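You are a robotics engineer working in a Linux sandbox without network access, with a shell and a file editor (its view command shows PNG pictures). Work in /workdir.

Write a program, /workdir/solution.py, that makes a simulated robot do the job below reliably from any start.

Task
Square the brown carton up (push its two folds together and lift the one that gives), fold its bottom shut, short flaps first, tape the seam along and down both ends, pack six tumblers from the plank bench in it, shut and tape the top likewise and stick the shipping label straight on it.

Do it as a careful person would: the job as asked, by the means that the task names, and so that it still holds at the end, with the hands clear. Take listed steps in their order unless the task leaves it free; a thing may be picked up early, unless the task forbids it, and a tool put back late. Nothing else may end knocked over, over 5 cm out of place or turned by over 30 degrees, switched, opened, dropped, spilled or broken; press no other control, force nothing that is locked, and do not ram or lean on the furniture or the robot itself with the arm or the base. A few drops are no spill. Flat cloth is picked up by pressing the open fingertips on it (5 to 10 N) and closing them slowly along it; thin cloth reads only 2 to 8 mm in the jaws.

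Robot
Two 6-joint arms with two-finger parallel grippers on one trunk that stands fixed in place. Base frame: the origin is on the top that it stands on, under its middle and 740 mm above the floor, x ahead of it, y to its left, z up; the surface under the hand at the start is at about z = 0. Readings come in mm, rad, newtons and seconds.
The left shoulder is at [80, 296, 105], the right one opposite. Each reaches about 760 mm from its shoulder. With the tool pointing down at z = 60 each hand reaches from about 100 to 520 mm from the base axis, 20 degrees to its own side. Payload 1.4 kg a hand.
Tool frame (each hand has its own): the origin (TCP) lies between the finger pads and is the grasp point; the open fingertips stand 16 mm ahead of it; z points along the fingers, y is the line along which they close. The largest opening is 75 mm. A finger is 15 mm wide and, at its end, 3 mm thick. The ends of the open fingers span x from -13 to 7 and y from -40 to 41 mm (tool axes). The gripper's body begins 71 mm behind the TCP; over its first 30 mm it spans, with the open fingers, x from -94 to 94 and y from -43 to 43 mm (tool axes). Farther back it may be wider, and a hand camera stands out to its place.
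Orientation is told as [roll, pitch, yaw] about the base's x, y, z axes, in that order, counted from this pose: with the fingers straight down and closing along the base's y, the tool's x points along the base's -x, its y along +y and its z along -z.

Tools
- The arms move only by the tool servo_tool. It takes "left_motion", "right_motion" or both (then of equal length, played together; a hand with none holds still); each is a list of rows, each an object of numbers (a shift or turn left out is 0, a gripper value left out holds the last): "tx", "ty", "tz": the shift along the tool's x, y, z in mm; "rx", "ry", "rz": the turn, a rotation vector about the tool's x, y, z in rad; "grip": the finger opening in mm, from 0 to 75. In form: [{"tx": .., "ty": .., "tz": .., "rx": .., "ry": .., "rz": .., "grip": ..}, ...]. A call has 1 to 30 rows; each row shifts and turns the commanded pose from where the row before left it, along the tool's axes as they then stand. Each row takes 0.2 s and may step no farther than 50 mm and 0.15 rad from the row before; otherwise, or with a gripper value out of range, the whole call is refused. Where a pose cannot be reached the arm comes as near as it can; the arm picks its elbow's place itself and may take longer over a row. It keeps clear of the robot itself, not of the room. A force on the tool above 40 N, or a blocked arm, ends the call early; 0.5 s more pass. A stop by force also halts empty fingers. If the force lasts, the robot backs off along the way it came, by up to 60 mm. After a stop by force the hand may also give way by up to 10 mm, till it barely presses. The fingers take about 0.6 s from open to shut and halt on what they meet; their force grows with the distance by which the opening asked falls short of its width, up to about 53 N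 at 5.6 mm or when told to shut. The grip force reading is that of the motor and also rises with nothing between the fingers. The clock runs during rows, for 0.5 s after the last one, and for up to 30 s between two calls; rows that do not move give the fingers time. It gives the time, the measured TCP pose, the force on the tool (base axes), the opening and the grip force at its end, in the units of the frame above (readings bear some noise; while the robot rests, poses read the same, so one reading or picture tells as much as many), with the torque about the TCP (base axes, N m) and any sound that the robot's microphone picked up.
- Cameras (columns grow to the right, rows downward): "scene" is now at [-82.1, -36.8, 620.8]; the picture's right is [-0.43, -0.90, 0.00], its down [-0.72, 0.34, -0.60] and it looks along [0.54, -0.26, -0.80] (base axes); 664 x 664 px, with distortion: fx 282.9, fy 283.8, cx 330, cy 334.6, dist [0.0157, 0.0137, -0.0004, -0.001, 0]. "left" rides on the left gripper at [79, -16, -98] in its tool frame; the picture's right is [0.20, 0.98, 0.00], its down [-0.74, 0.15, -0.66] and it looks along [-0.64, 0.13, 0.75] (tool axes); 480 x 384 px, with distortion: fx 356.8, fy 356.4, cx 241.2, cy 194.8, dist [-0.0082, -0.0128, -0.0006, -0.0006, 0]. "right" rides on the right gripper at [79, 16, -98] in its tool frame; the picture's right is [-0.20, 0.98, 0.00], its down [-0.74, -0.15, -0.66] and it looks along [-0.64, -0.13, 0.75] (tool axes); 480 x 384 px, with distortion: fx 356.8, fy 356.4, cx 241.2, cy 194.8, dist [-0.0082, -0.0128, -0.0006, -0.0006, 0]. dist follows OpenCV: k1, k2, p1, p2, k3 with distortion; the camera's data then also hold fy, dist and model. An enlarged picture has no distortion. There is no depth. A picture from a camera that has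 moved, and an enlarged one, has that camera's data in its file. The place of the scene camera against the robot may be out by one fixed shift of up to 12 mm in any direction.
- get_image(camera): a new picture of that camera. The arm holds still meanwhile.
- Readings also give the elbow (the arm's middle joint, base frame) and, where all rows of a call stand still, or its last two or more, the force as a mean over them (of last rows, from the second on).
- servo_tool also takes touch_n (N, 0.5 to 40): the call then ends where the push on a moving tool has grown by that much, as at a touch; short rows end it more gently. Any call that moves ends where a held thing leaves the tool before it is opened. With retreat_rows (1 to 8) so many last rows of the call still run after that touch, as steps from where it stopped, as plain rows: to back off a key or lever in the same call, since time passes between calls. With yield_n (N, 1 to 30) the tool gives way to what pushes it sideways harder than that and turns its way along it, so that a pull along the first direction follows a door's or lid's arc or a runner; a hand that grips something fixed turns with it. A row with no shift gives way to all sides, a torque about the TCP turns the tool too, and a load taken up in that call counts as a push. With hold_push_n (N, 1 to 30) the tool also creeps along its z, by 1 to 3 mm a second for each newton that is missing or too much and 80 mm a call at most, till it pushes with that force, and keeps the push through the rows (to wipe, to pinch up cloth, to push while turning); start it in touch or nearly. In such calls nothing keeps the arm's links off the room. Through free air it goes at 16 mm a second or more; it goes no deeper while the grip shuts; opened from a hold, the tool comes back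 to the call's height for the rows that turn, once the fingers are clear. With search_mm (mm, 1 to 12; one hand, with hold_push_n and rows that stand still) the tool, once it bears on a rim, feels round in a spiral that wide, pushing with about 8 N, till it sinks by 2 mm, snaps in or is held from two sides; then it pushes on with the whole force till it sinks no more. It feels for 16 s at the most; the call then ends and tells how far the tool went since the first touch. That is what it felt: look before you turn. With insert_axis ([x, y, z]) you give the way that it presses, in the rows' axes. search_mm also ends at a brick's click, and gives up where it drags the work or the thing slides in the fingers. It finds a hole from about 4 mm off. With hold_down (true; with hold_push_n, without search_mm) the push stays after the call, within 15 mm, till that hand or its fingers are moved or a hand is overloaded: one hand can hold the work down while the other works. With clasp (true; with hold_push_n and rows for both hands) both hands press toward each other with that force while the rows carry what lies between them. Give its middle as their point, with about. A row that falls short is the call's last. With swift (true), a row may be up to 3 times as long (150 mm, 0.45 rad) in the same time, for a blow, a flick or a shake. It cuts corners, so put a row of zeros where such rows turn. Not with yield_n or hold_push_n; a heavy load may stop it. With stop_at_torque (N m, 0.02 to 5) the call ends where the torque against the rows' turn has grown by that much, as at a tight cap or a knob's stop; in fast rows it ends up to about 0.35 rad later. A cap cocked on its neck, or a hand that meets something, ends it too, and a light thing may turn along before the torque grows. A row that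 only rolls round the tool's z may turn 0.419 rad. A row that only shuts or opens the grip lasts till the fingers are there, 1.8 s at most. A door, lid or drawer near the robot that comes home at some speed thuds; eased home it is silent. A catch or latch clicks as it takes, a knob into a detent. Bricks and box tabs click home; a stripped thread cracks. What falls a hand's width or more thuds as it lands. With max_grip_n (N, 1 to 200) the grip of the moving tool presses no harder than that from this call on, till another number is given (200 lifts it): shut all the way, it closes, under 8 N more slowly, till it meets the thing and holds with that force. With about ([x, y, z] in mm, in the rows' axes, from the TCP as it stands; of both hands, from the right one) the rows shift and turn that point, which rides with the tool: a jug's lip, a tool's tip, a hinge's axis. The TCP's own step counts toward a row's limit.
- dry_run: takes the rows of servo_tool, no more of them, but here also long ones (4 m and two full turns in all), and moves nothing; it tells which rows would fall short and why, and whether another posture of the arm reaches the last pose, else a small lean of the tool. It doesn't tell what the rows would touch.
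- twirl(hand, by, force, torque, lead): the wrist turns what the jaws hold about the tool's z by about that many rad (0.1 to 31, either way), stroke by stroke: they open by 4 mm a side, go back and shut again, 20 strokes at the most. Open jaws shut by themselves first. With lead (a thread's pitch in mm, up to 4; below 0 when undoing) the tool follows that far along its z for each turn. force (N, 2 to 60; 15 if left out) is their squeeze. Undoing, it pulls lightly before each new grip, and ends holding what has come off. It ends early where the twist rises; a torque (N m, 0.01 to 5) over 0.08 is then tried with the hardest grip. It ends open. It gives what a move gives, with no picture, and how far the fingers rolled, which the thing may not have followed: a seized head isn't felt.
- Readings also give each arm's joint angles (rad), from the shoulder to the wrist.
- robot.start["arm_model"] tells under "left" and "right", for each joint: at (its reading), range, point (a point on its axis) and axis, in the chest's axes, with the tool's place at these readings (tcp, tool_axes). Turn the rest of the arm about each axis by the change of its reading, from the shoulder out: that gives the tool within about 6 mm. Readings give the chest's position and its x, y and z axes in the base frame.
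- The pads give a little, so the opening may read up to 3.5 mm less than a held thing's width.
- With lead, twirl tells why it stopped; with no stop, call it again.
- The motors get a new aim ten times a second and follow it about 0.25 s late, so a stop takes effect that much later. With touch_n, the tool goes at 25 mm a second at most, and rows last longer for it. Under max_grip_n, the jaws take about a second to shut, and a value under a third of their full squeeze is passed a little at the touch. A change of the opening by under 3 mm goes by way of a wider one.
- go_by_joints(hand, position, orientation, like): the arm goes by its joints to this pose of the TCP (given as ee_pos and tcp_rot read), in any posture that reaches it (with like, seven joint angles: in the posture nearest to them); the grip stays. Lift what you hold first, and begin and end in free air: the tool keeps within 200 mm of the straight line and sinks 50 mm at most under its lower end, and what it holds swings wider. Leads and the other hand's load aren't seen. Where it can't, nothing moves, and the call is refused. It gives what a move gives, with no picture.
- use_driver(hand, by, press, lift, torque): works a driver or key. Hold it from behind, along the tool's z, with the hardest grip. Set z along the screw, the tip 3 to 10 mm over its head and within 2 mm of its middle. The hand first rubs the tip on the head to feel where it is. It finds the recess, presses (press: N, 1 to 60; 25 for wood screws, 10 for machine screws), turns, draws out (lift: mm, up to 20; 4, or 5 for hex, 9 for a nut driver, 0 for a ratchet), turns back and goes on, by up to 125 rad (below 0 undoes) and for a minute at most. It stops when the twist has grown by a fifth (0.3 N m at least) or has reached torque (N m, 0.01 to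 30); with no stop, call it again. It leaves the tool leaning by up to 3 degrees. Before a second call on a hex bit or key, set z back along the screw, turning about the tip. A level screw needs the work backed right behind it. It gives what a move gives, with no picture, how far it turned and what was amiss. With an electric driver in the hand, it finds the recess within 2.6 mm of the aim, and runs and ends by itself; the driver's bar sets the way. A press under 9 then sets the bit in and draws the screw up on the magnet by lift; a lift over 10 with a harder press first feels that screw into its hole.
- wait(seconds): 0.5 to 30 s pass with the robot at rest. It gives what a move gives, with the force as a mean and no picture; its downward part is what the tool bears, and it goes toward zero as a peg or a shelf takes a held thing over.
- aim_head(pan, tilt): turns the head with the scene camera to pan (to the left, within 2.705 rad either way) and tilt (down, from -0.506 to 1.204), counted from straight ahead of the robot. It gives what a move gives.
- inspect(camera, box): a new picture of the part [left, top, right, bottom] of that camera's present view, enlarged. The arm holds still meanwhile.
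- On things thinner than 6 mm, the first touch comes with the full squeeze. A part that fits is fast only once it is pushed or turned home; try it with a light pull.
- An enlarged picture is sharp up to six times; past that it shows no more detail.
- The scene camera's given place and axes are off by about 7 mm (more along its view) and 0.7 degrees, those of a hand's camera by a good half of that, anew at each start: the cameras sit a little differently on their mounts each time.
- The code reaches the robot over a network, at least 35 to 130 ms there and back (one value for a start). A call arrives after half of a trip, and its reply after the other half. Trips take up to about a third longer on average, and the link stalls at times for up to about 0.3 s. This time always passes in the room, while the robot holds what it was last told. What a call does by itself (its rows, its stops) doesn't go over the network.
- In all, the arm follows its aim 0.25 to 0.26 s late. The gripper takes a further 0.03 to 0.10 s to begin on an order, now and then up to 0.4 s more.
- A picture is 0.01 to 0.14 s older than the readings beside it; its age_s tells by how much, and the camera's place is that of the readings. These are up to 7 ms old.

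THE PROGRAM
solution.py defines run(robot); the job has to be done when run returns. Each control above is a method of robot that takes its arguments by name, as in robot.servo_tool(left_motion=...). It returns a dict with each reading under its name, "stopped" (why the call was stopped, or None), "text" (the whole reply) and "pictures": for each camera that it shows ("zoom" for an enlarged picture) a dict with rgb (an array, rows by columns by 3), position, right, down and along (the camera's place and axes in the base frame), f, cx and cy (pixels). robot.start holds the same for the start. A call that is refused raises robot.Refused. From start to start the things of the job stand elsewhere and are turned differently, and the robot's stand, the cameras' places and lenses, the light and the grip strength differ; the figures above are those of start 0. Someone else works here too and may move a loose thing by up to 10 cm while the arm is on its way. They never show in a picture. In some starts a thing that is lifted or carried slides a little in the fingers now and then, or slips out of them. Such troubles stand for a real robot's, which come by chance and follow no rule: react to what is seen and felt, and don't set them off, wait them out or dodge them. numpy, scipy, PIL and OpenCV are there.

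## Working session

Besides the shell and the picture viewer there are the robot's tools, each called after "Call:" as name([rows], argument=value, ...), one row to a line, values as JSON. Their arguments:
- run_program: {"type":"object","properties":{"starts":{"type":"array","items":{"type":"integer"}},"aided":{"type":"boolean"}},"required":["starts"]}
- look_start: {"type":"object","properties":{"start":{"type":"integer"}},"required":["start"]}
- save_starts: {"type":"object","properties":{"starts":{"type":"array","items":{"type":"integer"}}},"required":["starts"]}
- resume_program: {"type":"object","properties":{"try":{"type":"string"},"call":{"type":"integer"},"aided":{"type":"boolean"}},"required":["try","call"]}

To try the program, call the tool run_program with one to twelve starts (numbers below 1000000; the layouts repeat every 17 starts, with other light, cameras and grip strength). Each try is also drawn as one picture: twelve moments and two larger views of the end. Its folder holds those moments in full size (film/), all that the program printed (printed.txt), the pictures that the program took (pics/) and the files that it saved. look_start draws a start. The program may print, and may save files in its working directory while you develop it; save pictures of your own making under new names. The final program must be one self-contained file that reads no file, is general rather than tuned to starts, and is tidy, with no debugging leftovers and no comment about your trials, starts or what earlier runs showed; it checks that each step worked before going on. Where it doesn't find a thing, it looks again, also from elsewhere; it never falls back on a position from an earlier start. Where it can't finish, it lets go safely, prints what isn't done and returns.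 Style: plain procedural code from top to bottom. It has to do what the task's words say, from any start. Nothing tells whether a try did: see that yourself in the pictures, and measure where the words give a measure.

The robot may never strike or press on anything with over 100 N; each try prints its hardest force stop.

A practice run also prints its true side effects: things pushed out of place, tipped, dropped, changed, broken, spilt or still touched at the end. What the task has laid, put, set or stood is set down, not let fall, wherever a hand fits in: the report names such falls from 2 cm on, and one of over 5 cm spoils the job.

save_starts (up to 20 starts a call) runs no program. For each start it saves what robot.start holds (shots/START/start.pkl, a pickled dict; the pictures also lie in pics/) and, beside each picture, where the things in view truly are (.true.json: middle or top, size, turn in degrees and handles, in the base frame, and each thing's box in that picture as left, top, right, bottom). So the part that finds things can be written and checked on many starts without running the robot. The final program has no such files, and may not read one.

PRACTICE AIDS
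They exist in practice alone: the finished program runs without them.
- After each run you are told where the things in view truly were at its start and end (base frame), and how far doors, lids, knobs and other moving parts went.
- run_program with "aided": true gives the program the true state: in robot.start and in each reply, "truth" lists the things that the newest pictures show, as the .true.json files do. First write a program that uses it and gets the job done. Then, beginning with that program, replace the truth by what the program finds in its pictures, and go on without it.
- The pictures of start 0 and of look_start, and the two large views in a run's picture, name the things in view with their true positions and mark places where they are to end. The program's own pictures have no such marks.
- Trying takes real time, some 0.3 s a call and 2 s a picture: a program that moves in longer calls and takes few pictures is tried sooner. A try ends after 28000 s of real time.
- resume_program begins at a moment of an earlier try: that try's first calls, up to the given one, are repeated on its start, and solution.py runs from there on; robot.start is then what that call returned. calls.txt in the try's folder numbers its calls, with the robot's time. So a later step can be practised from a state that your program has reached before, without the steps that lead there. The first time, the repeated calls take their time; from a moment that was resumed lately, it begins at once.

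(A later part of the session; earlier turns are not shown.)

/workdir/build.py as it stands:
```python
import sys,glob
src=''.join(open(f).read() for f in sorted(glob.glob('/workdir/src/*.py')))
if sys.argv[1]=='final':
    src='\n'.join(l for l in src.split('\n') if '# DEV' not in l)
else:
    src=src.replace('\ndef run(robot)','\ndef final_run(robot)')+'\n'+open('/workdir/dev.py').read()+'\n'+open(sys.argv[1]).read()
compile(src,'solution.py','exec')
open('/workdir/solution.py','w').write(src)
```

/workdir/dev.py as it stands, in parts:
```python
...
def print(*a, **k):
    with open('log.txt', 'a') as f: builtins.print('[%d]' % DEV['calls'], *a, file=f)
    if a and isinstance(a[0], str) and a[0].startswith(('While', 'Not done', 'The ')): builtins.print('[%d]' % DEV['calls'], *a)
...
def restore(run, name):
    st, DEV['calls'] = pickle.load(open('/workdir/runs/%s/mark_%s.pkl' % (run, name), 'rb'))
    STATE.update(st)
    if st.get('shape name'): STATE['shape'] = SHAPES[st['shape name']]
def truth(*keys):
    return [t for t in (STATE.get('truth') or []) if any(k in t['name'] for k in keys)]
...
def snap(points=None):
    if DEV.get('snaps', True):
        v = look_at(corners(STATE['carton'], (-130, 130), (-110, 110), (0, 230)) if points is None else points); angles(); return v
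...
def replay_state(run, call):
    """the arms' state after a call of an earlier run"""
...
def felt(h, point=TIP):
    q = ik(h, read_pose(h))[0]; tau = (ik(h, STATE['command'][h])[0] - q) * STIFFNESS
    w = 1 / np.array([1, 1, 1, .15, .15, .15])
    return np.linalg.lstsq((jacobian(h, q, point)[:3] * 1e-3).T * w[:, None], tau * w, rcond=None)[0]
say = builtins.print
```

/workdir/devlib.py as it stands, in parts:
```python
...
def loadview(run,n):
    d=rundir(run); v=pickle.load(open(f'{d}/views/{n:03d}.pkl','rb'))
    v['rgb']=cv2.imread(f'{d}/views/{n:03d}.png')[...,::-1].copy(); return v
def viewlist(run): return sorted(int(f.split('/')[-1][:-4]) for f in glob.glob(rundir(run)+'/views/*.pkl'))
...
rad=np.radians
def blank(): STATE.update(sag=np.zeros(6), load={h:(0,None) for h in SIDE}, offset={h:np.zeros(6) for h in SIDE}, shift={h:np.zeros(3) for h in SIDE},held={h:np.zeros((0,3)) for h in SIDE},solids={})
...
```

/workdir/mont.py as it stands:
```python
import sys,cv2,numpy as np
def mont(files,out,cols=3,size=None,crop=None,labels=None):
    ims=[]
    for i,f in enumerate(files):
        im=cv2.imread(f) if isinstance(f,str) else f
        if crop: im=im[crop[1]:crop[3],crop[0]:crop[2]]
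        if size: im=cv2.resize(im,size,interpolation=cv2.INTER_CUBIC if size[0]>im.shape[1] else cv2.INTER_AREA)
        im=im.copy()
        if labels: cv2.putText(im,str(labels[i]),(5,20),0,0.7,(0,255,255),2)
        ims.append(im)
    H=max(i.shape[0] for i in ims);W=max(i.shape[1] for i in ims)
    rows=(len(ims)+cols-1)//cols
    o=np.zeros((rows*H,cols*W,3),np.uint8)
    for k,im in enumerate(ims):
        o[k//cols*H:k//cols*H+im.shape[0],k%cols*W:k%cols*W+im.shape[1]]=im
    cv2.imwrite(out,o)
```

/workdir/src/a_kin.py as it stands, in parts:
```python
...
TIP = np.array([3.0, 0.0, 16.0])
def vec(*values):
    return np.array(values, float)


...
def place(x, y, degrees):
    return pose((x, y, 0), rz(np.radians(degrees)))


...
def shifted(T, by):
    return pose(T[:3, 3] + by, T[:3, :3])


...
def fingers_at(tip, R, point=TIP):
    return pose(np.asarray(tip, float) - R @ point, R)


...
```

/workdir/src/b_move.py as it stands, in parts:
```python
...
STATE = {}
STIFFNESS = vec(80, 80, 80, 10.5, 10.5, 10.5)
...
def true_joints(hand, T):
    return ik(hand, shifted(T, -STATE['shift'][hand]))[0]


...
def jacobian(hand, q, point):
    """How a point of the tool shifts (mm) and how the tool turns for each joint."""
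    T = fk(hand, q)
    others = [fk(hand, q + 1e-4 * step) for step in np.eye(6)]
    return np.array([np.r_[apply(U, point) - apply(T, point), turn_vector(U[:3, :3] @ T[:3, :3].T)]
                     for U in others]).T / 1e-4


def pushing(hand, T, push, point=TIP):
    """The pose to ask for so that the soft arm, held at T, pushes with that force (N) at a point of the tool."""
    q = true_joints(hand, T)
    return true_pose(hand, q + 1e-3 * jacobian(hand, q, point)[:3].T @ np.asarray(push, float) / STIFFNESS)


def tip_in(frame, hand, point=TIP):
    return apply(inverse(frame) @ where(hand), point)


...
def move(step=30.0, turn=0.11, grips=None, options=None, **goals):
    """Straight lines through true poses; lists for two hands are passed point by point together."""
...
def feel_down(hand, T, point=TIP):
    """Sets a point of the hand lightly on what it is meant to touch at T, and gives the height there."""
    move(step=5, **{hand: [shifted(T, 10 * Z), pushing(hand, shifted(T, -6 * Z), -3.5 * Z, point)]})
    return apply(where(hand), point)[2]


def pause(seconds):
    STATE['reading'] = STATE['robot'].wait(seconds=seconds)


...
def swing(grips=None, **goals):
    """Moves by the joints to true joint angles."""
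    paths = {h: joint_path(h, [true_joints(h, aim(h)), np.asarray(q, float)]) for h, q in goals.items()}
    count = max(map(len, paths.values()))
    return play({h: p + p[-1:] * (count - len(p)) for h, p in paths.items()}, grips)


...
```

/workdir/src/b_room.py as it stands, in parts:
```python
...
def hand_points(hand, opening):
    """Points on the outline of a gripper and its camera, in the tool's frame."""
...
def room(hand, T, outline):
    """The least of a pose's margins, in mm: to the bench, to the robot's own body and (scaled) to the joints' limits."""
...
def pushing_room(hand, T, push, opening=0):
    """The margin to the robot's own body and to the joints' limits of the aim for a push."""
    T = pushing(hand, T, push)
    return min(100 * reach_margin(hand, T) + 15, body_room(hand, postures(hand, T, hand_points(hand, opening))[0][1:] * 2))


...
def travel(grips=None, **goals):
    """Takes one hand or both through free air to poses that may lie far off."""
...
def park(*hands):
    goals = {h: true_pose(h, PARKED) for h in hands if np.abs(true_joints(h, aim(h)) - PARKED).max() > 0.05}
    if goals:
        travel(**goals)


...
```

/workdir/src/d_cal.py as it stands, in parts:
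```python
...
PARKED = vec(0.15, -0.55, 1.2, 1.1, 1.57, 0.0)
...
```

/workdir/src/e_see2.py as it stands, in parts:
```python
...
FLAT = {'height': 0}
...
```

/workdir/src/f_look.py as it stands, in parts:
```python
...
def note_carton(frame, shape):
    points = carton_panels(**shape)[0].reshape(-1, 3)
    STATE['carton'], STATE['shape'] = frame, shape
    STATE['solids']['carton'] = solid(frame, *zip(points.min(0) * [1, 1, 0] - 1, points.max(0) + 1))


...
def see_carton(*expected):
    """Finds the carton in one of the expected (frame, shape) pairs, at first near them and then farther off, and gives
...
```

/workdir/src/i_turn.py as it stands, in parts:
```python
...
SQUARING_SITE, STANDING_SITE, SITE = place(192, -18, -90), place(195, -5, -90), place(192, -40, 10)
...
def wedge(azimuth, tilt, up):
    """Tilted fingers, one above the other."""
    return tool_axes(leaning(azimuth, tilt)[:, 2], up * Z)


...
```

```bash
cd /workdir; cat > t.py <<'E'
from devlib import *
blank()
def comp(h,T,pt):
    q=true_joints(h,T); J=jacobian(h,q,pt)[:3]; return J@np.diag(1e-3/STIFFNESS)@J.T
for yf in (150,160,170):
    print('left',yf)
    for az in (-50,-65,-78,-90):
      res=[]
      for t in (0.5,0.65,0.8):
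        T=fingers_at((192,yf,0),wedge(rad(az),t,-1))
        res.append('t%.2f:%d/%d c%s'%(t,room('left',T,hand_points('left',0)),pushing_room('left',T,-7*Y-5*Z),(comp('left',T,TIP)@Y).round(1)))
      print('  a',az,' | '.join(res))
for yf in (-185,-200,-210):
    print('right',yf)
    for az in (70,80,90):
      res=[]
      for t in (0.35,0.45,0.55):
        pt=vec(3,-37.5,16)
        T=fingers_at((192,yf,0),wedge(rad(az),t,1),pt)
        res.append('t%.2f:%d c%s'%(t,room('right',T,hand_points('right',75)),(comp('right',T,pt)@Y).round(1)))
      print('  a',az,' | '.join(res))
E
python3 t.py; cat src/e_see2.py
```

```text
left 150
  a -50 t0.50:22/25 c[-0.9  3.3 -2.5] | t0.65:-2/-5 c[-0.2  2.6 -2.3] | t0.80:-1/-33 c[ 0.6  2.  -1.9]
  a -65 t0.50:29/36 c[-0.8  2.9 -2.1] | t0.65:19/22 c[-0.1  2.2 -2. ] | t0.80:8/4 c[ 0.6  1.7 -1.7]
  a -78 t0.50:29/33 c[-0.9  2.9 -1.9] | t0.65:13/14 c[-0.2  2.2 -1.9] | t0.80:-1/-2 c[ 0.3  1.6 -1.7]
  a -90 t0.50:16/22 c[-1.   3.  -1.7] | t0.65:1/5 c[-0.5  2.3 -1.8] | t0.80:-9/-9 c[-0.   1.8 -1.7]
left 160
  a -50 t0.50:21/21 c[-0.6  3.1 -2.3] | t0.65:-5/-9 c[ 0.1  2.4 -2.1] | t0.80:0/-34 c[ 0.8  1.9 -1.7]
  a -65 t0.50:28/29 c[-0.6  2.8 -2. ] | t0.65:19/16 c[ 0.1  2.2 -1.8] | t0.80:8/5 c[ 0.8  1.7 -1.6]
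  a -78 t0.50:20/23 c[-0.7  2.8 -1.8] | t0.65:3/4 c[-0.   2.2 -1.8] | t0.80:-10/-11 c[ 0.5  1.7 -1.6]
  a -90 t0.50:7/13 c[-0.9  2.9 -1.7] | t0.65:-6/-3 c[-0.3  2.3 -1.7] | t0.80:-17/-16 c[ 0.1  1.8 -1.7]
left 170
  a -50 t0.50:14/13 c[-0.4  2.9 -2.1] | t0.65:-6/-11 c[ 0.4  2.3 -1.8] | t0.80:-28/-34 c[ 1.1  2.  -1.4]
  a -65 t0.50:23/23 c[-0.4  2.7 -1.9] | t0.65:14/11 c[ 0.4  2.1 -1.7] | t0.80:0/-2 c[ 1.   1.8 -1.5]
  a -78 t0.50:10/13 c[-0.5  2.7 -1.7] | t0.65:-5/-4 c[ 0.2  2.2 -1.7] | t0.80:-19/-20 c[ 0.7  1.8 -1.6]
  a -90 t0.50:0/4 c[-0.7  2.9 -1.6] | t0.65:-13/-11 c[-0.1  2.3 -1.7] | t0.80:-26/-25 c[ 0.2  1.9 -1.7]
right -185
  a 70 t0.35:41 c[1.4 4.1 1.4] | t0.45:37 c[1.  3.6 1.5] | t0.55:33 c[0.5 3.1 1.6]
  a 80 t0.35:41 c[1.5 4.2 1.2] | t0.45:35 c[1.1 3.7 1.4] | t0.55:22 c[0.6 3.2 1.5]
  a 90 t0.35:35 c[1.6 4.3 1. ] | t0.45:23 c[1.2 3.8 1.3] | t0.55:11 c[0.8 3.3 1.4]
right -200
  a 70 t0.35:41 c[1.1 3.8 1.2] | t0.45:36 c[0.7 3.4 1.4] | t0.55:22 c[0.1 3.1 1.5]
  a 80 t0.35:35 c[1.2 3.9 1.1] | t0.45:22 c[0.8 3.5 1.3] | t0.55:9 c[0.3 3.1 1.4]
  a 90 t0.35:22 c[1.4 4.1 0.9] | t0.45:10 c[1.  3.6 1.1] | t0.55:-1 c[0.5 3.3 1.3]
right -210
  a 70 t0.35:40 c[0.9 3.7 1.1] | t0.45:27 c[0.4 3.4 1.3] | t0.55:13 c[-0.1  3.   1.4]
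  a 80 t0.35:26 c[1.1 3.8 1. ] | t0.45:13 c[0.6 3.4 1.2] | t0.55:0 c[0.1 3.1 1.3]
  a 90 t0.35:13 c[1.2 3.9 0.9] | t0.45:2 c[0.8 3.6 1.1] | t0.55:-8 c[0.3 3.2 1.3]


# ---------------------------------------------------------------- seeing the carton

def carton_panels(height, lie=np.eye(3), lower=(0, 0), upper=(0, 0, 0, 0)):
    """The corners of the carton's walls and flaps over its place on the bench, and its edges. The body's middle is that
    high; flap angles are in degrees, the short flaps' first."""
    if not height:
        return rectangle(-170, 170, -115, 115, FLAT_TOP)[None], FLAT_EDGES
    panels, edges = [], []
    for k, (normal, half, width, hinge) in enumerate(((X, 103, 70, 43), (-X, 103, 70, 43), (Y, 73, 101, 47), (-Y, 73, 101, 47))):
        along = np.cross(Z, normal)
        panels.append([half * normal + a * width * along + b * hinge * Z for a, b in ((1, 1), (1, -1), (-1, -1), (-1, 1))])
        edges += loop(panels[-1])[::2] * (k > 1)
        for s, angle in ((-1, lower[k // 2]), (1, upper[k])):
            fold = np.radians(angle)
            base, out = half * normal + s * hinge * Z, 70 * (s * np.cos(fold) * Z - np.sin(fold) * normal)
            panels.append([base + a * (width - 3) * along + b * out for a, b in ((1, 0), (1, 1), (-1, 1), (-1, 0))])
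            edges += loop(panels[-1])[:4 if angle > 20 else 3]
    lay = pose(height * Z, lie)
    return apply(lay, panels), apply(lay, pieces_of(edges, 24))


def in_sight(view, frame, panels, pieces):
    """Those pieces of a thing that none of its panels hides."""
    middles = pieces.mean(1)
    rays = apply(inverse(frame), view['T'][:3, 3]) - middles
    rays /= np.linalg.norm(rays, axis=1, keepdims=True)
    seen = np.ones(len(pieces), bool)
    for panel in panels:
        a, b = panel[1] - panel[0], panel[3] - panel[0]
        normal = unit(np.cross(a, b))
        depth = (panel[0] - middles) @ normal
        reach = depth / (rays @ normal + 1e-9)
        shares = (middles + reach[:, None] * rays - panel[0]) @ np.column_stack([a / (a @ a), b / (b @ b)])
        seen &= ~((reach > 0) & (np.abs(depth) > 2.5) & (np.abs(shares - 0.5) < 0.52).all(1))
    return apply(frame, pieces[seen])


def fit_carton(view, shape, frame, reach=25, turn=0.16):
    """The place of the carton in that shape near the frame, and how well it fits."""
    model = carton_panels(**shape)
    return fit_edges(view, lambda T: in_sight(view, T, *model), frame, reach, turn)


def flap_angles(view, shape, frame, flaps):
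    """The shape with these of its upper flaps folded as far as the picture shows."""
    for k in flaps:
        def support(angle):
            upper = [angle if j == k else other for j, other in enumerate(shape['upper'])]
            panels = carton_panels(**shape | {'upper': upper})[0]
            pieces = in_sight(view, frame, panels, pieces_of(loop(panels[3 * k + 2])[:3], 12))
            profiles = edge_profiles(view, pieces, 4, 0.8, True)[0] if len(pieces) else np.zeros((1, 17))
            return profiles[:, 4:13].max(1).sum() / max(len(pieces), 12), upper

        shape = shape | {'upper': max(map(support, range(-10, 104, 3)))[1]}
    return shape


FLAT = {'height': 0}
TUBE = {'height': 74, 'lie': rx(np.pi / 2)}
STANDING = {'height': 117}
HALF_FOLDED = STANDING | {'upper': (84, 84, 0, 0)}
BOTTOM_FOLDED = STANDING | {'upper': (84, 84, 47, 47)}
BOTTOM_TAPED = STANDING | {'upper': (90, 90, 90, 90)}
ON_END = {'height': 104, 'lie': ry(np.pi / 2), 'upper': (90, 90, 90, 90)}
UPRIGHT = {'height': 49, 'lower': (90, 90)}
TOP_CREASED = UPRIGHT | {'upper': (66, 66, 0, 0)}
TOP_FOLDED = UPRIGHT | {'upper': (87, 87, 52, 52)}
TOP_TAPED = UPRIGHT | {'upper': (90, 90, 90, 90)}
```

```bash
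cd /workdir; cat > e.py <<'E'
def experiment(robot):
    restore('063_start0','trouble2'); replay_state('063_start0',153)
    note_carton(SQUARING_SITE,FLAT)
    RL=wedge(-1.15,0.65,-1); RR=wedge(1.43,0.42,1); pr=vec(2,-37.5,16)
    for name,h in (('A',7.5),('B',10),('C',6),('D',8)):
        if see_carton() is not FLAT: break
        sheet=STATE['carton']@place(0,0,90); A=sheet[:3,1]
        stop=lambda z: sheet@fingers_at((0,180,z),RL)
        lifter=lambda y,z: sheet@fingers_at((0,y,z),RR,pr)
        tip=lambda: tip_in(sheet,'right',pr)
        travel({'left':0,'right':75},left=stop(60),right=lifter(-184,60))
        move(step=15,left=stop(22),right=lifter(-184,22))
        ll,lv=feel_down('left',stop(0)),feel_down('right',lifter(-184,0),pr)
        move(step=3,left=pushing('left',stop(ll),-5*Z),right=lifter(-184,lv+3))
        move(step=5,right=lifter(-150,lv+3)); y0=tip()[1]
        dz=0
        for y in (y0-10,y0-8,y0-6):
            move(step=3,right=lifter(y,lv+h+dz)); dz+=lv+h-tip()[2]
        z1=tip()[2]-lv
        move(step=4,right=lifter(y0+8,lv+h+dz))
        y0,z0=tip()[1:]; out=[]
        def lift(*st):
            move(step=8,left=pushing('left',stop(ll),-5*Z-0.4*st[-1][1]*A),right=[pushing('right',lifter(y0+140-140*np.cos(rad(a)),z0-5+140*np.sin(rad(a))),f*A+up*Z,pr) for a,f,up in st])
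            snap(); out.append('%d:%d,%d=%s'%(felt('right',pr)@A,np.linalg.norm(tip()-tip_in(sheet,'left')),tip()[2]-lv,[x.get('now') for x in truth('left wall','right wall')][:1]))
        lift((2,5,0),(8,5,0.5))
        for f in (8,11,14): lift((8,f,0.5))
        say(name,round(ll),round(lv),'z',round(z1,1),round(z0-lv,1),'y',round(y0),*out); out=[]
        if name=='D': break
        move(step=8,left=pushing('left',stop(ll),-3*Z),right=[pushing('right',lifter(y0,z0+3),2*A,pr),lifter(y0-12,lv+h)])
        move(step=15,left=shifted(stop(60),10*A),right=lifter(-190,60)); park('left','right')
    lift((14,12,0.5),(22,10,0),(32,8,0))
    lift((45,7,0),(60,6.5,-0.5))
    lift((75,6,-2),(90,6,-4),(100,4,-8))
    say(*out); out=[]
    move(left=[shifted(stop(30), sheet[:3, :3] @ (25, 25, 0)), shifted(stop(90), sheet[:3, :3] @ (50, 45, 0))])
    swing(left=PARKED)
    def lift(*st):
            move(step=8,right=[pushing('right',lifter(y0+140-140*np.cos(rad(a)),z0-5+140*np.sin(rad(a))),f*A+up*Z,pr) for a,f,up in st])
            snap(); out.append('%d,%d:%d,%d=%s'%(felt('right',pr)@A,felt('right',pr)[2],tip()[1],tip()[2]-lv,[x.get('now') for x in truth('left wall','right wall')][:1]))
    lift((110,3,-8),(120,2,-8)); lift((135,3,-12)); pause(2)
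    lift((120,0,-4),(105,0,-2),(90,0,0)); move(right=lifter(-90,170)); snap(); say(*out,truth('wall')[0]['now'])
E
python3 build.py e.py
```

```text
(no output)
```

Call:
resume_program(try="063_start0", call=153, aided=true)

```text
start 0: the program ran to its end; ended at 417 s after 102 calls; force stops 0; side effects: none; picture: runs/069_start0/film.png
truly, at the start (base frame, mm): tumbler middle [315.0, -142.0, 29.0], turned -34.0 degrees; brown carton inside top [215.0, -459.0, 74.0], turned -48.0 degrees; tumbler middle [351.0, -256.0, 29.0], turned -64.0 degrees; tumbler middle [171.0, -127.0, 29.0], turned -77.0 degrees; tumbler middle [250.0, -197.0, 29.0], turned -54.0 degrees; tumbler middle [475.0, -276.0, 29.0], turned -133.0 degrees; tumbler middle [272.0, -50.0, 29.0], turned -69.0 degrees; shipping label middle [414.0, -134.0, 75.0], turned -40.0 degrees; brown carton front top flap middle [306.0, -379.0, 2.0], turned to 0.0 degrees (shut 90.0, open 0.0); brown carton left top flap middle [283.0, -359.0, 8.0], turned to 0.0 degrees (shut 90.0, open 0.0); label feeder middle [436.0, -109.0, 38.0], turned -40.0 degrees; brown carton back top flap middle [399.0, -483.0, 11.0], turned to 0.0 degrees (shut 90.0, open 0.0); brown carton left wall middle [225.0, -410.0, 8.0], turned to 2.0 degrees (shut 90.0, open 0.0); brown carton back wall middle [338.0, -537.0, 11.0], turned to 178.0 degrees (shut 90.0, open 0.0); brown carton left bottom flap middle [167.0, -462.0, 8.0], turned to 0.0 degrees (shut 90.0, open 0.0); brown carton front bottom flap middle [184.0, -487.0, 2.0], turned to 0.0 degrees (shut 90.0, open 0.0)
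truly, at the end (base frame, mm): brown carton middle [212.0, 91.0, 2.0], turned -99.0 degrees; tumbler middle [443.0, -363.0, 29.0], turned -81.0 degrees; tumbler middle [381.0, 60.0, 29.0], turned -88.0 degrees; tumbler middle [501.0, -440.0, 29.0], turned -21.0 degrees; tumbler middle [462.0, 120.0, 29.0], turned -27.0 degrees; tumbler middle [475.0, -276.0, 29.0], turned -133.0 degrees; shipping label middle [414.0, -134.0, 75.0], turned -40.0 degrees; brown carton right wall middle [197.0, -10.0, 74.0], turned to 89.5 degrees (shut 90.0, open 0.0); brown carton back wall middle [212.0, 90.0, 145.0], turned to 90.5 degrees (shut 90.0, open 0.0); brown carton right top flap middle [274.0, -21.0, 74.0], turned to 0.1 degrees (shut 90.0, open 0.0); brown carton back top flap middle [293.0, 78.0, 145.0], turned to 0.0 degrees (shut 90.0, open 0.0); brown carton right bottom flap middle [120.0, 2.0, 74.0], turned to -0.0 degrees (shut 90.0, open 0.0); brown carton back bottom flap middle [132.0, 102.0, 146.0], turned to -1.1 degrees (shut 90.0, open 0.0); brown carton front bottom flap middle [132.0, 104.0, 2.0], turned to 0.2 degrees (shut 90.0, open 0.0); brown carton left wall middle [228.0, 191.0, 74.0], turned to 89.5 degrees (shut 90.0, open 0.0); brown carton left top flap middle [304.0, 180.0, 74.0], turned to 0.0 degrees (shut 90.0, open 0.0)
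truly, parts that move: brown carton front top flap turns from 90 (shut) to 0 (open) degrees: 0 at the start, 0 to 0.1 on the way, 0.1 at the end; brown carton left top flap turns from 90 (shut) to 0 (open) degrees: 0 at the start, 0 to 0 on the way, 0 at the end; brown carton back top flap turns from 90 (shut) to 0 (open) degrees: 0 at the start, 0 to 0 on the way, 0 at the end; brown carton left wall turns from 90 (shut) to 0 (open) degrees: 2 at the start, 2 to 135 on the way, 89.5 at the end; brown carton back wall turns from 90 (shut) to 0 (open) degrees: 178 at the start, 45 to 178 on the way, 90.5 at the end; brown carton left bottom flap turns from 90 (shut) to 0 (open) degrees: 0 at the start, 0 to 14.1 on the way, 0.6 at the end; brown carton front bottom flap turns from 90 (shut) to 0 (open) degrees: 0 at the start, 0 to 0.2 on the way, 0.2 at the end; brown carton back bottom flap turns from 90 (shut) to 0 (open) degrees: 0 at the start, -1.3 to 0 on the way, -1.1 at the end
A -3 -3 z 7.2 5.1 y -155 4:335,18=[2.0] 7:334,19=[2.0] 10:333,20=[2.0] 13:333,20=[2.0]
B -2 -3 z 10.6 10.9 y -148 0:307,34=[2.0] 0:297,41=[2.0] 0:285,48=[2.0] 0:271,57=[2.0]
C -2 -3 z 5.7 2.9 y -154 4:335,15=[2.0] 7:334,16=[2.0] 10:333,17=[2.0] 13:333,17=[2.0]
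D -2 -3 z 8.2 6.2 y -154 4:335,18=[2.0] 7:334,19=[2.0] 10:333,20=[2.0] 13:333,20=[2.0]
9:335,71=[2.0] 14:335,113=[2.6] 4:223,141=[102.0]
-1,-4:68,117=[127.4] 5,-14:75,104=[135.0] 0,0:-7,143=[101.4] 89.5
calls 255 clock 417 real 222
```

```bash
cd /workdir; python3 -c "
from devlib import *
print(viewlist('069_start0'))
v=loadview('069_start0',154); im=cv2.resize(v['rgb'],None,fx=1.6,fy=1.6,interpolation=cv2.INTER_CUBIC); cv2.imwrite('v/a.png',im[...,::-1]); print(im.shape)
"; cat src/c_cam.py | sed -n 1,110p
```

```text
[154, 166, 168, 170, 172, 176, 188, 190, 192, 194, 198, 210, 212, 214, 216, 220, 232, 234, 236, 238, 240, 242, 244, 248, 250, 253, 255]
(1062, 1062, 3)


# ---------------------------------------------------------------- cameras

def camera_from(picture):
    """A picture with its camera's pose as told by the robot."""
    return {'rgb': picture['rgb'], 'dist': np.array(picture.get('dist', np.zeros(5)), float),
            'K': np.array([[picture['f'], 0, picture['cx']], [0, picture.get('fy', picture['f']), picture['cy']], [0, 0, 1]]),
            'T': pose(picture['position'], Rotation.from_matrix(
                np.column_stack([picture['right'], picture['down'], picture['along']])).as_matrix())}


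def look(name, box=None):
    """A new picture (enlarged if a box is given) with the calibrated pose of its camera."""
    if box is None:
        reading = STATE['robot'].get_image(camera=name)
    else:
        reading = STATE['robot'].inspect(camera=name, box=[float(b) for b in box])
    view = camera_from(reading['pictures'][name if box is None else 'zoom']) | {'name': name}
    if name == 'scene':
        view['T'] = view['T'] @ STATE['scene_fix']
    else:
        view['in_tool'] = inverse(read_pose(name)) @ view['T'] @ STATE['mount'][name]
        view['T'] = where(name) @ view['in_tool']
    STATE['truth'] = reading.get('truth')  # DEV
    DEV_VIEW(name, view)  # DEV
    return view


def project(view, points):
    c = apply(inverse(view['T']), points)
    x, y = c[..., 0] / np.maximum(c[..., 2], 1e-3), c[..., 1] / np.maximum(c[..., 2], 1e-3)
    k1, k2, p1, p2, k3 = view['dist']
    if view['dist'].any():
        x, y = np.clip(x, -3, 3), np.clip(y, -3, 3)
        r2 = np.minimum(x * x + y * y, 3.5)
        g = 1 + r2 * (k1 + r2 * (k2 + r2 * k3))
        x, y = x * g + 2 * p1 * x * y + p2 * (r2 + 2 * x * x), y * g + p1 * (r2 + 2 * y * y) + 2 * p2 * x * y
    K = view['K']
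    return np.stack([K[0, 0] * x + K[0, 2], K[1, 1] * y + K[1, 2]], -1)


def camera_rays(view, pixels):
    flat = cv2.undistortPoints(np.asarray(pixels, float).reshape(-1, 1, 2), view['K'], view['dist']).reshape(-1, 2)
    return np.column_stack([flat, np.ones(len(flat))])


def hit_level(T, rays, z=0.0):
    d = rays @ T[:3, :3].T
    return T[:3, 3] + d * ((z - T[2, 3]) / np.minimum(d[:, 2], -1e-6))[:, None]


def on_level(view, pixels, z=0.0):
    return hit_level(view['T'], camera_rays(view, pixels), z)


def sample(view, points, image=None):
    """The picture's values at points in space, and whether they lie in it."""
    image = view['rgb'] if image is None else image
    uv = project(view, points).astype(np.float32)
    inside = (uv >= 0).all(-1) & (uv[..., 0] <= image.shape[1] - 1) & (uv[..., 1] <= image.shape[0] - 1)
    return cv2.remap(image, uv[..., 0], uv[..., 1], cv2.INTER_LINEAR, borderMode=cv2.BORDER_REPLICATE), inside


def level_grid(x0, x1, y0, y1, cell, z=0.0):
    """Points of a level plane, laid out as seen from above with x up and y to the left."""
    xs, ys = np.meshgrid(np.arange(x1, x0, -cell), np.arange(y1, y0, -cell), indexing='ij')
    return np.stack([xs, ys, np.full(xs.shape, float(z))], -1)


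def look_at(points, margin=12, least=110):
    """An enlarged scene picture that holds these points."""
    whole = STATE['overview']
    uv = project(whole, points).reshape(-1, 2)
    size = whole['rgb'].shape[0]
    side = min(size, max(least, np.ptp(uv, axis=0).max() + 2 * margin))
    corner = np.clip((uv.min(0) + uv.max(0) - side) / 2, 0, size - side)
    return look('scene', [*corner, *(corner + side)])


def bench_features(view, grid):
    """Features of the bench's grain: their places on the bench and their descriptors."""
    image, inside = sample(view, grid)
    grey = np.log(cv2.cvtColor(image, cv2.COLOR_RGB2GRAY).astype(np.float32) + 10)
    grey = cv2.GaussianBlur(grey, (0, 0), 1.2) - cv2.GaussianBlur(grey, (0, 0), 15)
    soft = cv2.GaussianBlur(image, (0, 0), 3).astype(np.float32)
    brown = soft[..., 0] > 1.3 * soft[..., 2] + 5
    mask = cv2.erode((inside & brown).astype(np.uint8), np.ones((13, 13), np.uint8))
    keys, descriptors = cv2.SIFT_create(contrastThreshold=0.02).detectAndCompute(
        np.clip(128 + 500 * grey, 0, 255).astype(np.uint8), mask)
    if descriptors is None:
        return np.zeros((0, 3)), np.zeros((0, 128), np.float32)
    at = np.array([k.pt for k in keys])
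    return grid[0, 0] + at[:, 1:] * (grid[1, 0] - grid[0, 0]) + at[:, :1] * (grid[0, 1] - grid[0, 0]), descriptors


def match_features(a, b, within):
    """Pairs of bench points from two feature sets that agree on one plane."""
    if min(len(a[0]), len(b[0])) < 10:
        return None
    near = np.zeros((len(a[0]), len(b[0])), np.uint8)
    for i, place in enumerate(a[0]):
        near[i] = np.abs(b[0][:, :2] - place[:2]).max(1) < within
    pairs = np.array([(m[0].queryIdx, m[0].trainIdx) for m in cv2.BFMatcher().knnMatch(a[1], b[1], 2, near)
                      if m and m[0].distance < (0.75 * m[1].distance if len(m) == 2 else 260)])
    if len(pairs) < 20:
        return None
    pa, pb = a[0][pairs[:, 0]], b[0][pairs[:, 1]]
    good = cv2.findHomography(pa[:, :2], pb[:, :2], cv2.RANSAC, 2.0)[1].ravel() > 0
    return (pa[good], pb[good]) if good.sum() >= 20 else None
```

View /workdir/v/a.png

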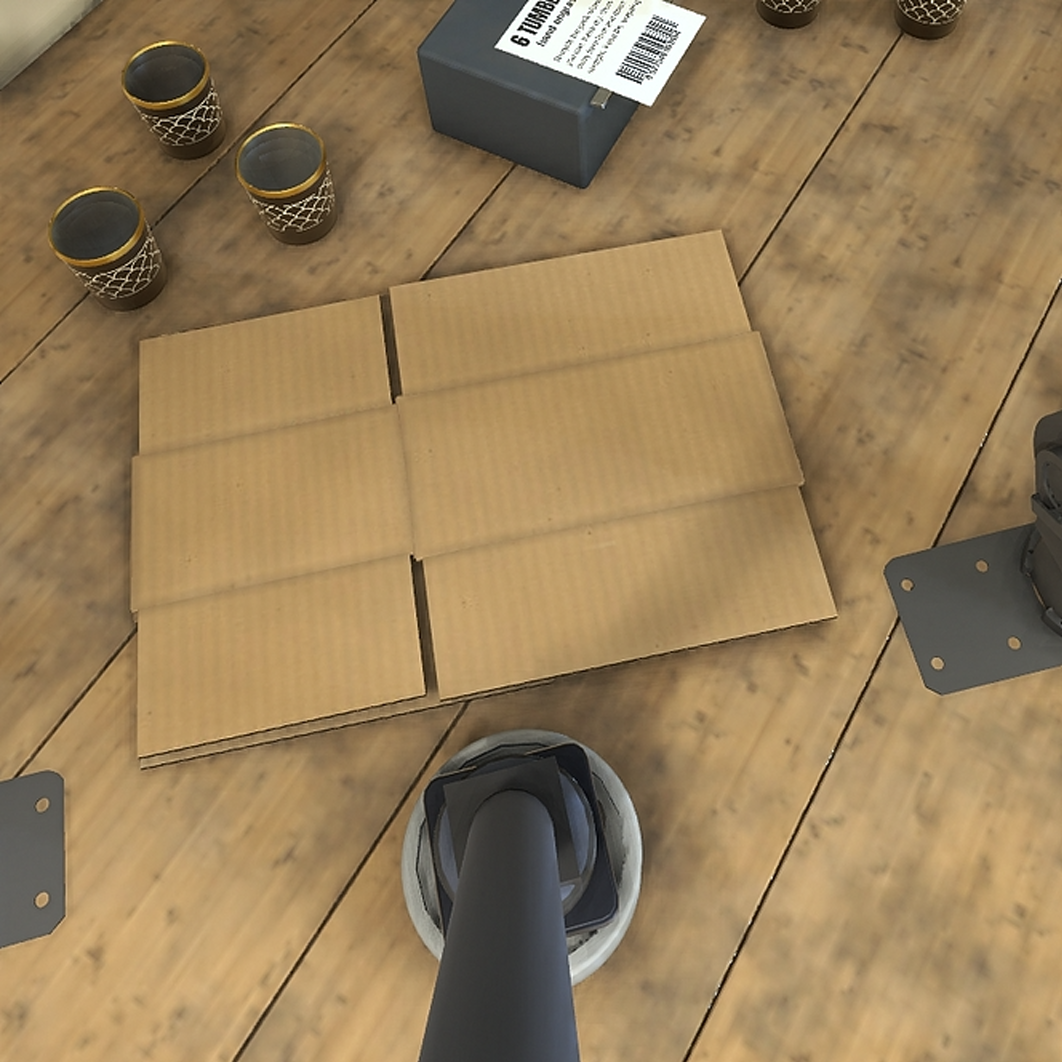

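```bash
cd /workdir; cat > e.py <<'E'
def experiment(robot):
    restore('063_start0','trouble2'); replay_state('063_start0',153)
    note_carton(SQUARING_SITE,FLAT)
    RL=wedge(-1.15,0.65,-1); RR=wedge(1.43,0.42,1); pr=vec(2,-37.5,16)
    for name,h in (('A',7.5),('B',8.7),('C',6.3),('D',5)):
        if see_carton() is not FLAT: break
        sheet=STATE['carton']@place(0,0,90); A=sheet[:3,1]
        stop=lambda z: sheet@fingers_at((0,178,z),RL)
        lifter=lambda y,z: sheet@fingers_at((0,y,z),RR,pr)
        tip=lambda: tip_in(sheet,'right',pr)
        travel({'left':0,'right':75},left=stop(60),right=lifter(-184,60))
        move(step=15,left=stop(22),right=lifter(-184,22))
        ll,lv=feel_down('left',stop(0)),feel_down('right',lifter(-184,0),pr)
        move(step=3,left=pushing('left',stop(ll),-5*Z),right=lifter(-184,lv+3))
        move(step=5,right=[lifter(-164,lv+3),pushing('right',lifter(-158,lv+3),2*A,pr)]); y0,zz=tip()[1:]
        d=np.zeros(2); goal=vec(y0-3,lv+h)
        move(step=4,right=lifter(y0-12,lv+h-2))
        for k in range(3):
            move(step=3,right=lifter(*(goal+d-(2-k,0)))); d+=(goal-(2-k,0)-tip()[1:])*0.8
        z1=tip()[1:]-(y0,lv)
        move(step=4,right=pushing('right',lifter(*(goal+d+(3,0))),2.5*A+0.7*Z,pr))
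        y1,z0=tip()[1:]; out=[]
        def lift(*st):
            move(step=8,left=pushing('left',stop(ll),-5*Z-0.4*st[-1][1]*A),right=[pushing('right',lifter(y1+140-140*np.cos(rad(a)),z0-5+140*np.sin(rad(a))),f*A+up*Z,pr) for a,f,up in st])
            snap(); out.append('%d:%d,%d=%s'%(felt('right',pr)@A,np.linalg.norm(tip()-tip_in(sheet,'left')),tip()[2]-lv,[x.get('now') for x in truth('left wall','right wall')][:1]))
        lift((2,5,0.7),(3,8,0.7),(8,8,0.7))
        for f in (11,14,17): lift((8,f,0.7))
        say(name,round(ll),round(lv),round(zz-lv),'before',z1.round(1),'after',round(y1-y0,1),round(z0-lv,1),'y',round(y0),*out); out=[]
        move(step=8,left=pushing('left',stop(ll),-3*Z),right=[pushing('right',lifter(y0,z0+3),2*A,pr),lifter(y0-12,lv+h)])
        move(step=15,left=shifted(stop(60),10*A),right=lifter(-190,60)); park('left','right')
E
python3 build.py e.py
```

```text
(no output)
```

Call:
resume_program(try="063_start0", call=153, aided=true)

```text
start 0: the program ran to its end; ended at 410 s after 92 calls; force stops 0; side effects: none; picture: runs/070_start0/film.png
truly, at the start (base frame, mm): tumbler middle [315.0, -142.0, 29.0], turned -34.0 degrees; brown carton inside top [215.0, -459.0, 74.0], turned -48.0 degrees; tumbler middle [351.0, -256.0, 29.0], turned -64.0 degrees; tumbler middle [171.0, -127.0, 29.0], turned -77.0 degrees; tumbler middle [250.0, -197.0, 29.0], turned -54.0 degrees; tumbler middle [475.0, -276.0, 29.0], turned -133.0 degrees; tumbler middle [272.0, -50.0, 29.0], turned -69.0 degrees; shipping label middle [414.0, -134.0, 75.0], turned -40.0 degrees; brown carton front top flap middle [306.0, -379.0, 2.0], turned to 0.0 degrees (shut 90.0, open 0.0); brown carton left top flap middle [283.0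, -359.0, 8.0], turned to 0.0 degrees (shut 90.0, open 0.0); label feeder middle [436.0, -109.0, 38.0], turned -40.0 degrees; brown carton back top flap middle [399.0, -483.0, 11.0], turned to 0.0 degrees (shut 90.0, open 0.0); brown carton left wall middle [225.0, -410.0, 8.0], turned to 2.0 degrees (shut 90.0, open 0.0); brown carton back wall middle [338.0, -537.0, 11.0], turned to 178.0 degrees (shut 90.0, open 0.0); brown carton left bottom flap middle [167.0, -462.0, 8.0], turned to 0.0 degrees (shut 90.0, open 0.0); brown carton front bottom flap middle [184.0, -487.0, 2.0], turned to 0.0 degrees (shut 90.0, open 0.0)
truly, at the end (base frame, mm): brown carton middle [214.0, 119.0, 2.0], turned -91.0 degrees; tumbler middle [443.0, -363.0, 29.0], turned -81.0 degrees; brown carton inside top [175.0, 120.0, 74.0], turned -91.0 degrees; tumbler middle [381.0, 60.0, 29.0], turned -88.0 degrees; tumbler middle [362.0, 162.0, 29.0], turned -98.0 degrees; tumbler middle [501.0, -440.0, 29.0], turned -21.0 degrees; tumbler middle [462.0, 120.0, 29.0], turned -27.0 degrees; tumbler middle [475.0, -276.0, 29.0], turned -133.0 degrees; shipping label middle [414.0, -134.0, 75.0], turned -40.0 degrees
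truly, parts that move: brown carton front top flap turns from 90 (shut) to 0 (open) degrees: 0 at the start, 0 to 0 on the way, 0 at the end; brown carton left top flap turns from 90 (shut) to 0 (open) degrees: 0 at the start, 0 to 0 on the way, 0 at the end; brown carton back top flap turns from 90 (shut) to 0 (open) degrees: 0 at the start, 0 to 0 on the way, 0 at the end; brown carton left wall turns from 90 (shut) to 0 (open) degrees: 2 at the start, 2 to 10.4 on the way, 2 at the end; brown carton back wall turns from 90 (shut) to 0 (open) degrees: 178 at the start, 169.6 to 178 on the way, 178 at the end; brown carton left bottom flap turns from 90 (shut) to 0 (open) degrees: 0 at the start, 0 to 0 on the way, 0 at the end; brown carton front bottom flap turns from 90 (shut) to 0 (open) degrees: 0 at the start, 0 to 0.1 on the way, 0.1 at the end; brown carton back bottom flap turns from 90 (shut) to 0 (open) degrees: 0 at the start, 0 to 0 on the way, 0 at the end
A -2 -3 4 before [-2.3  7.3] after 0.1 7.9 y -158 7:335,21=[2.1] 10:334,23=[8.3] 13:333,25=[8.9] 15:332,26=[9.3]
B -2 -3 4 before [-3.  9.] after 0.3 9.3 y -158 7:335,24=[2.0] 11:334,25=[2.0] 13:333,28=[9.6] 16:332,30=[10.4]
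C -2 -3 4 before [-3.   6.3] after 0.5 5.7 y -157 8:335,20=[2.0] 11:334,22=[2.0] 13:334,24=[2.0] 15:333,26=[2.1]
D -2 -3 5 before [-3.5  5.6] after 0.3 5.7 y -157 7:335,19=[2.0] 11:334,22=[2.0] 13:333,25=[2.0] 15:332,27=[2.0]
calls 245 clock 410 real 222
```

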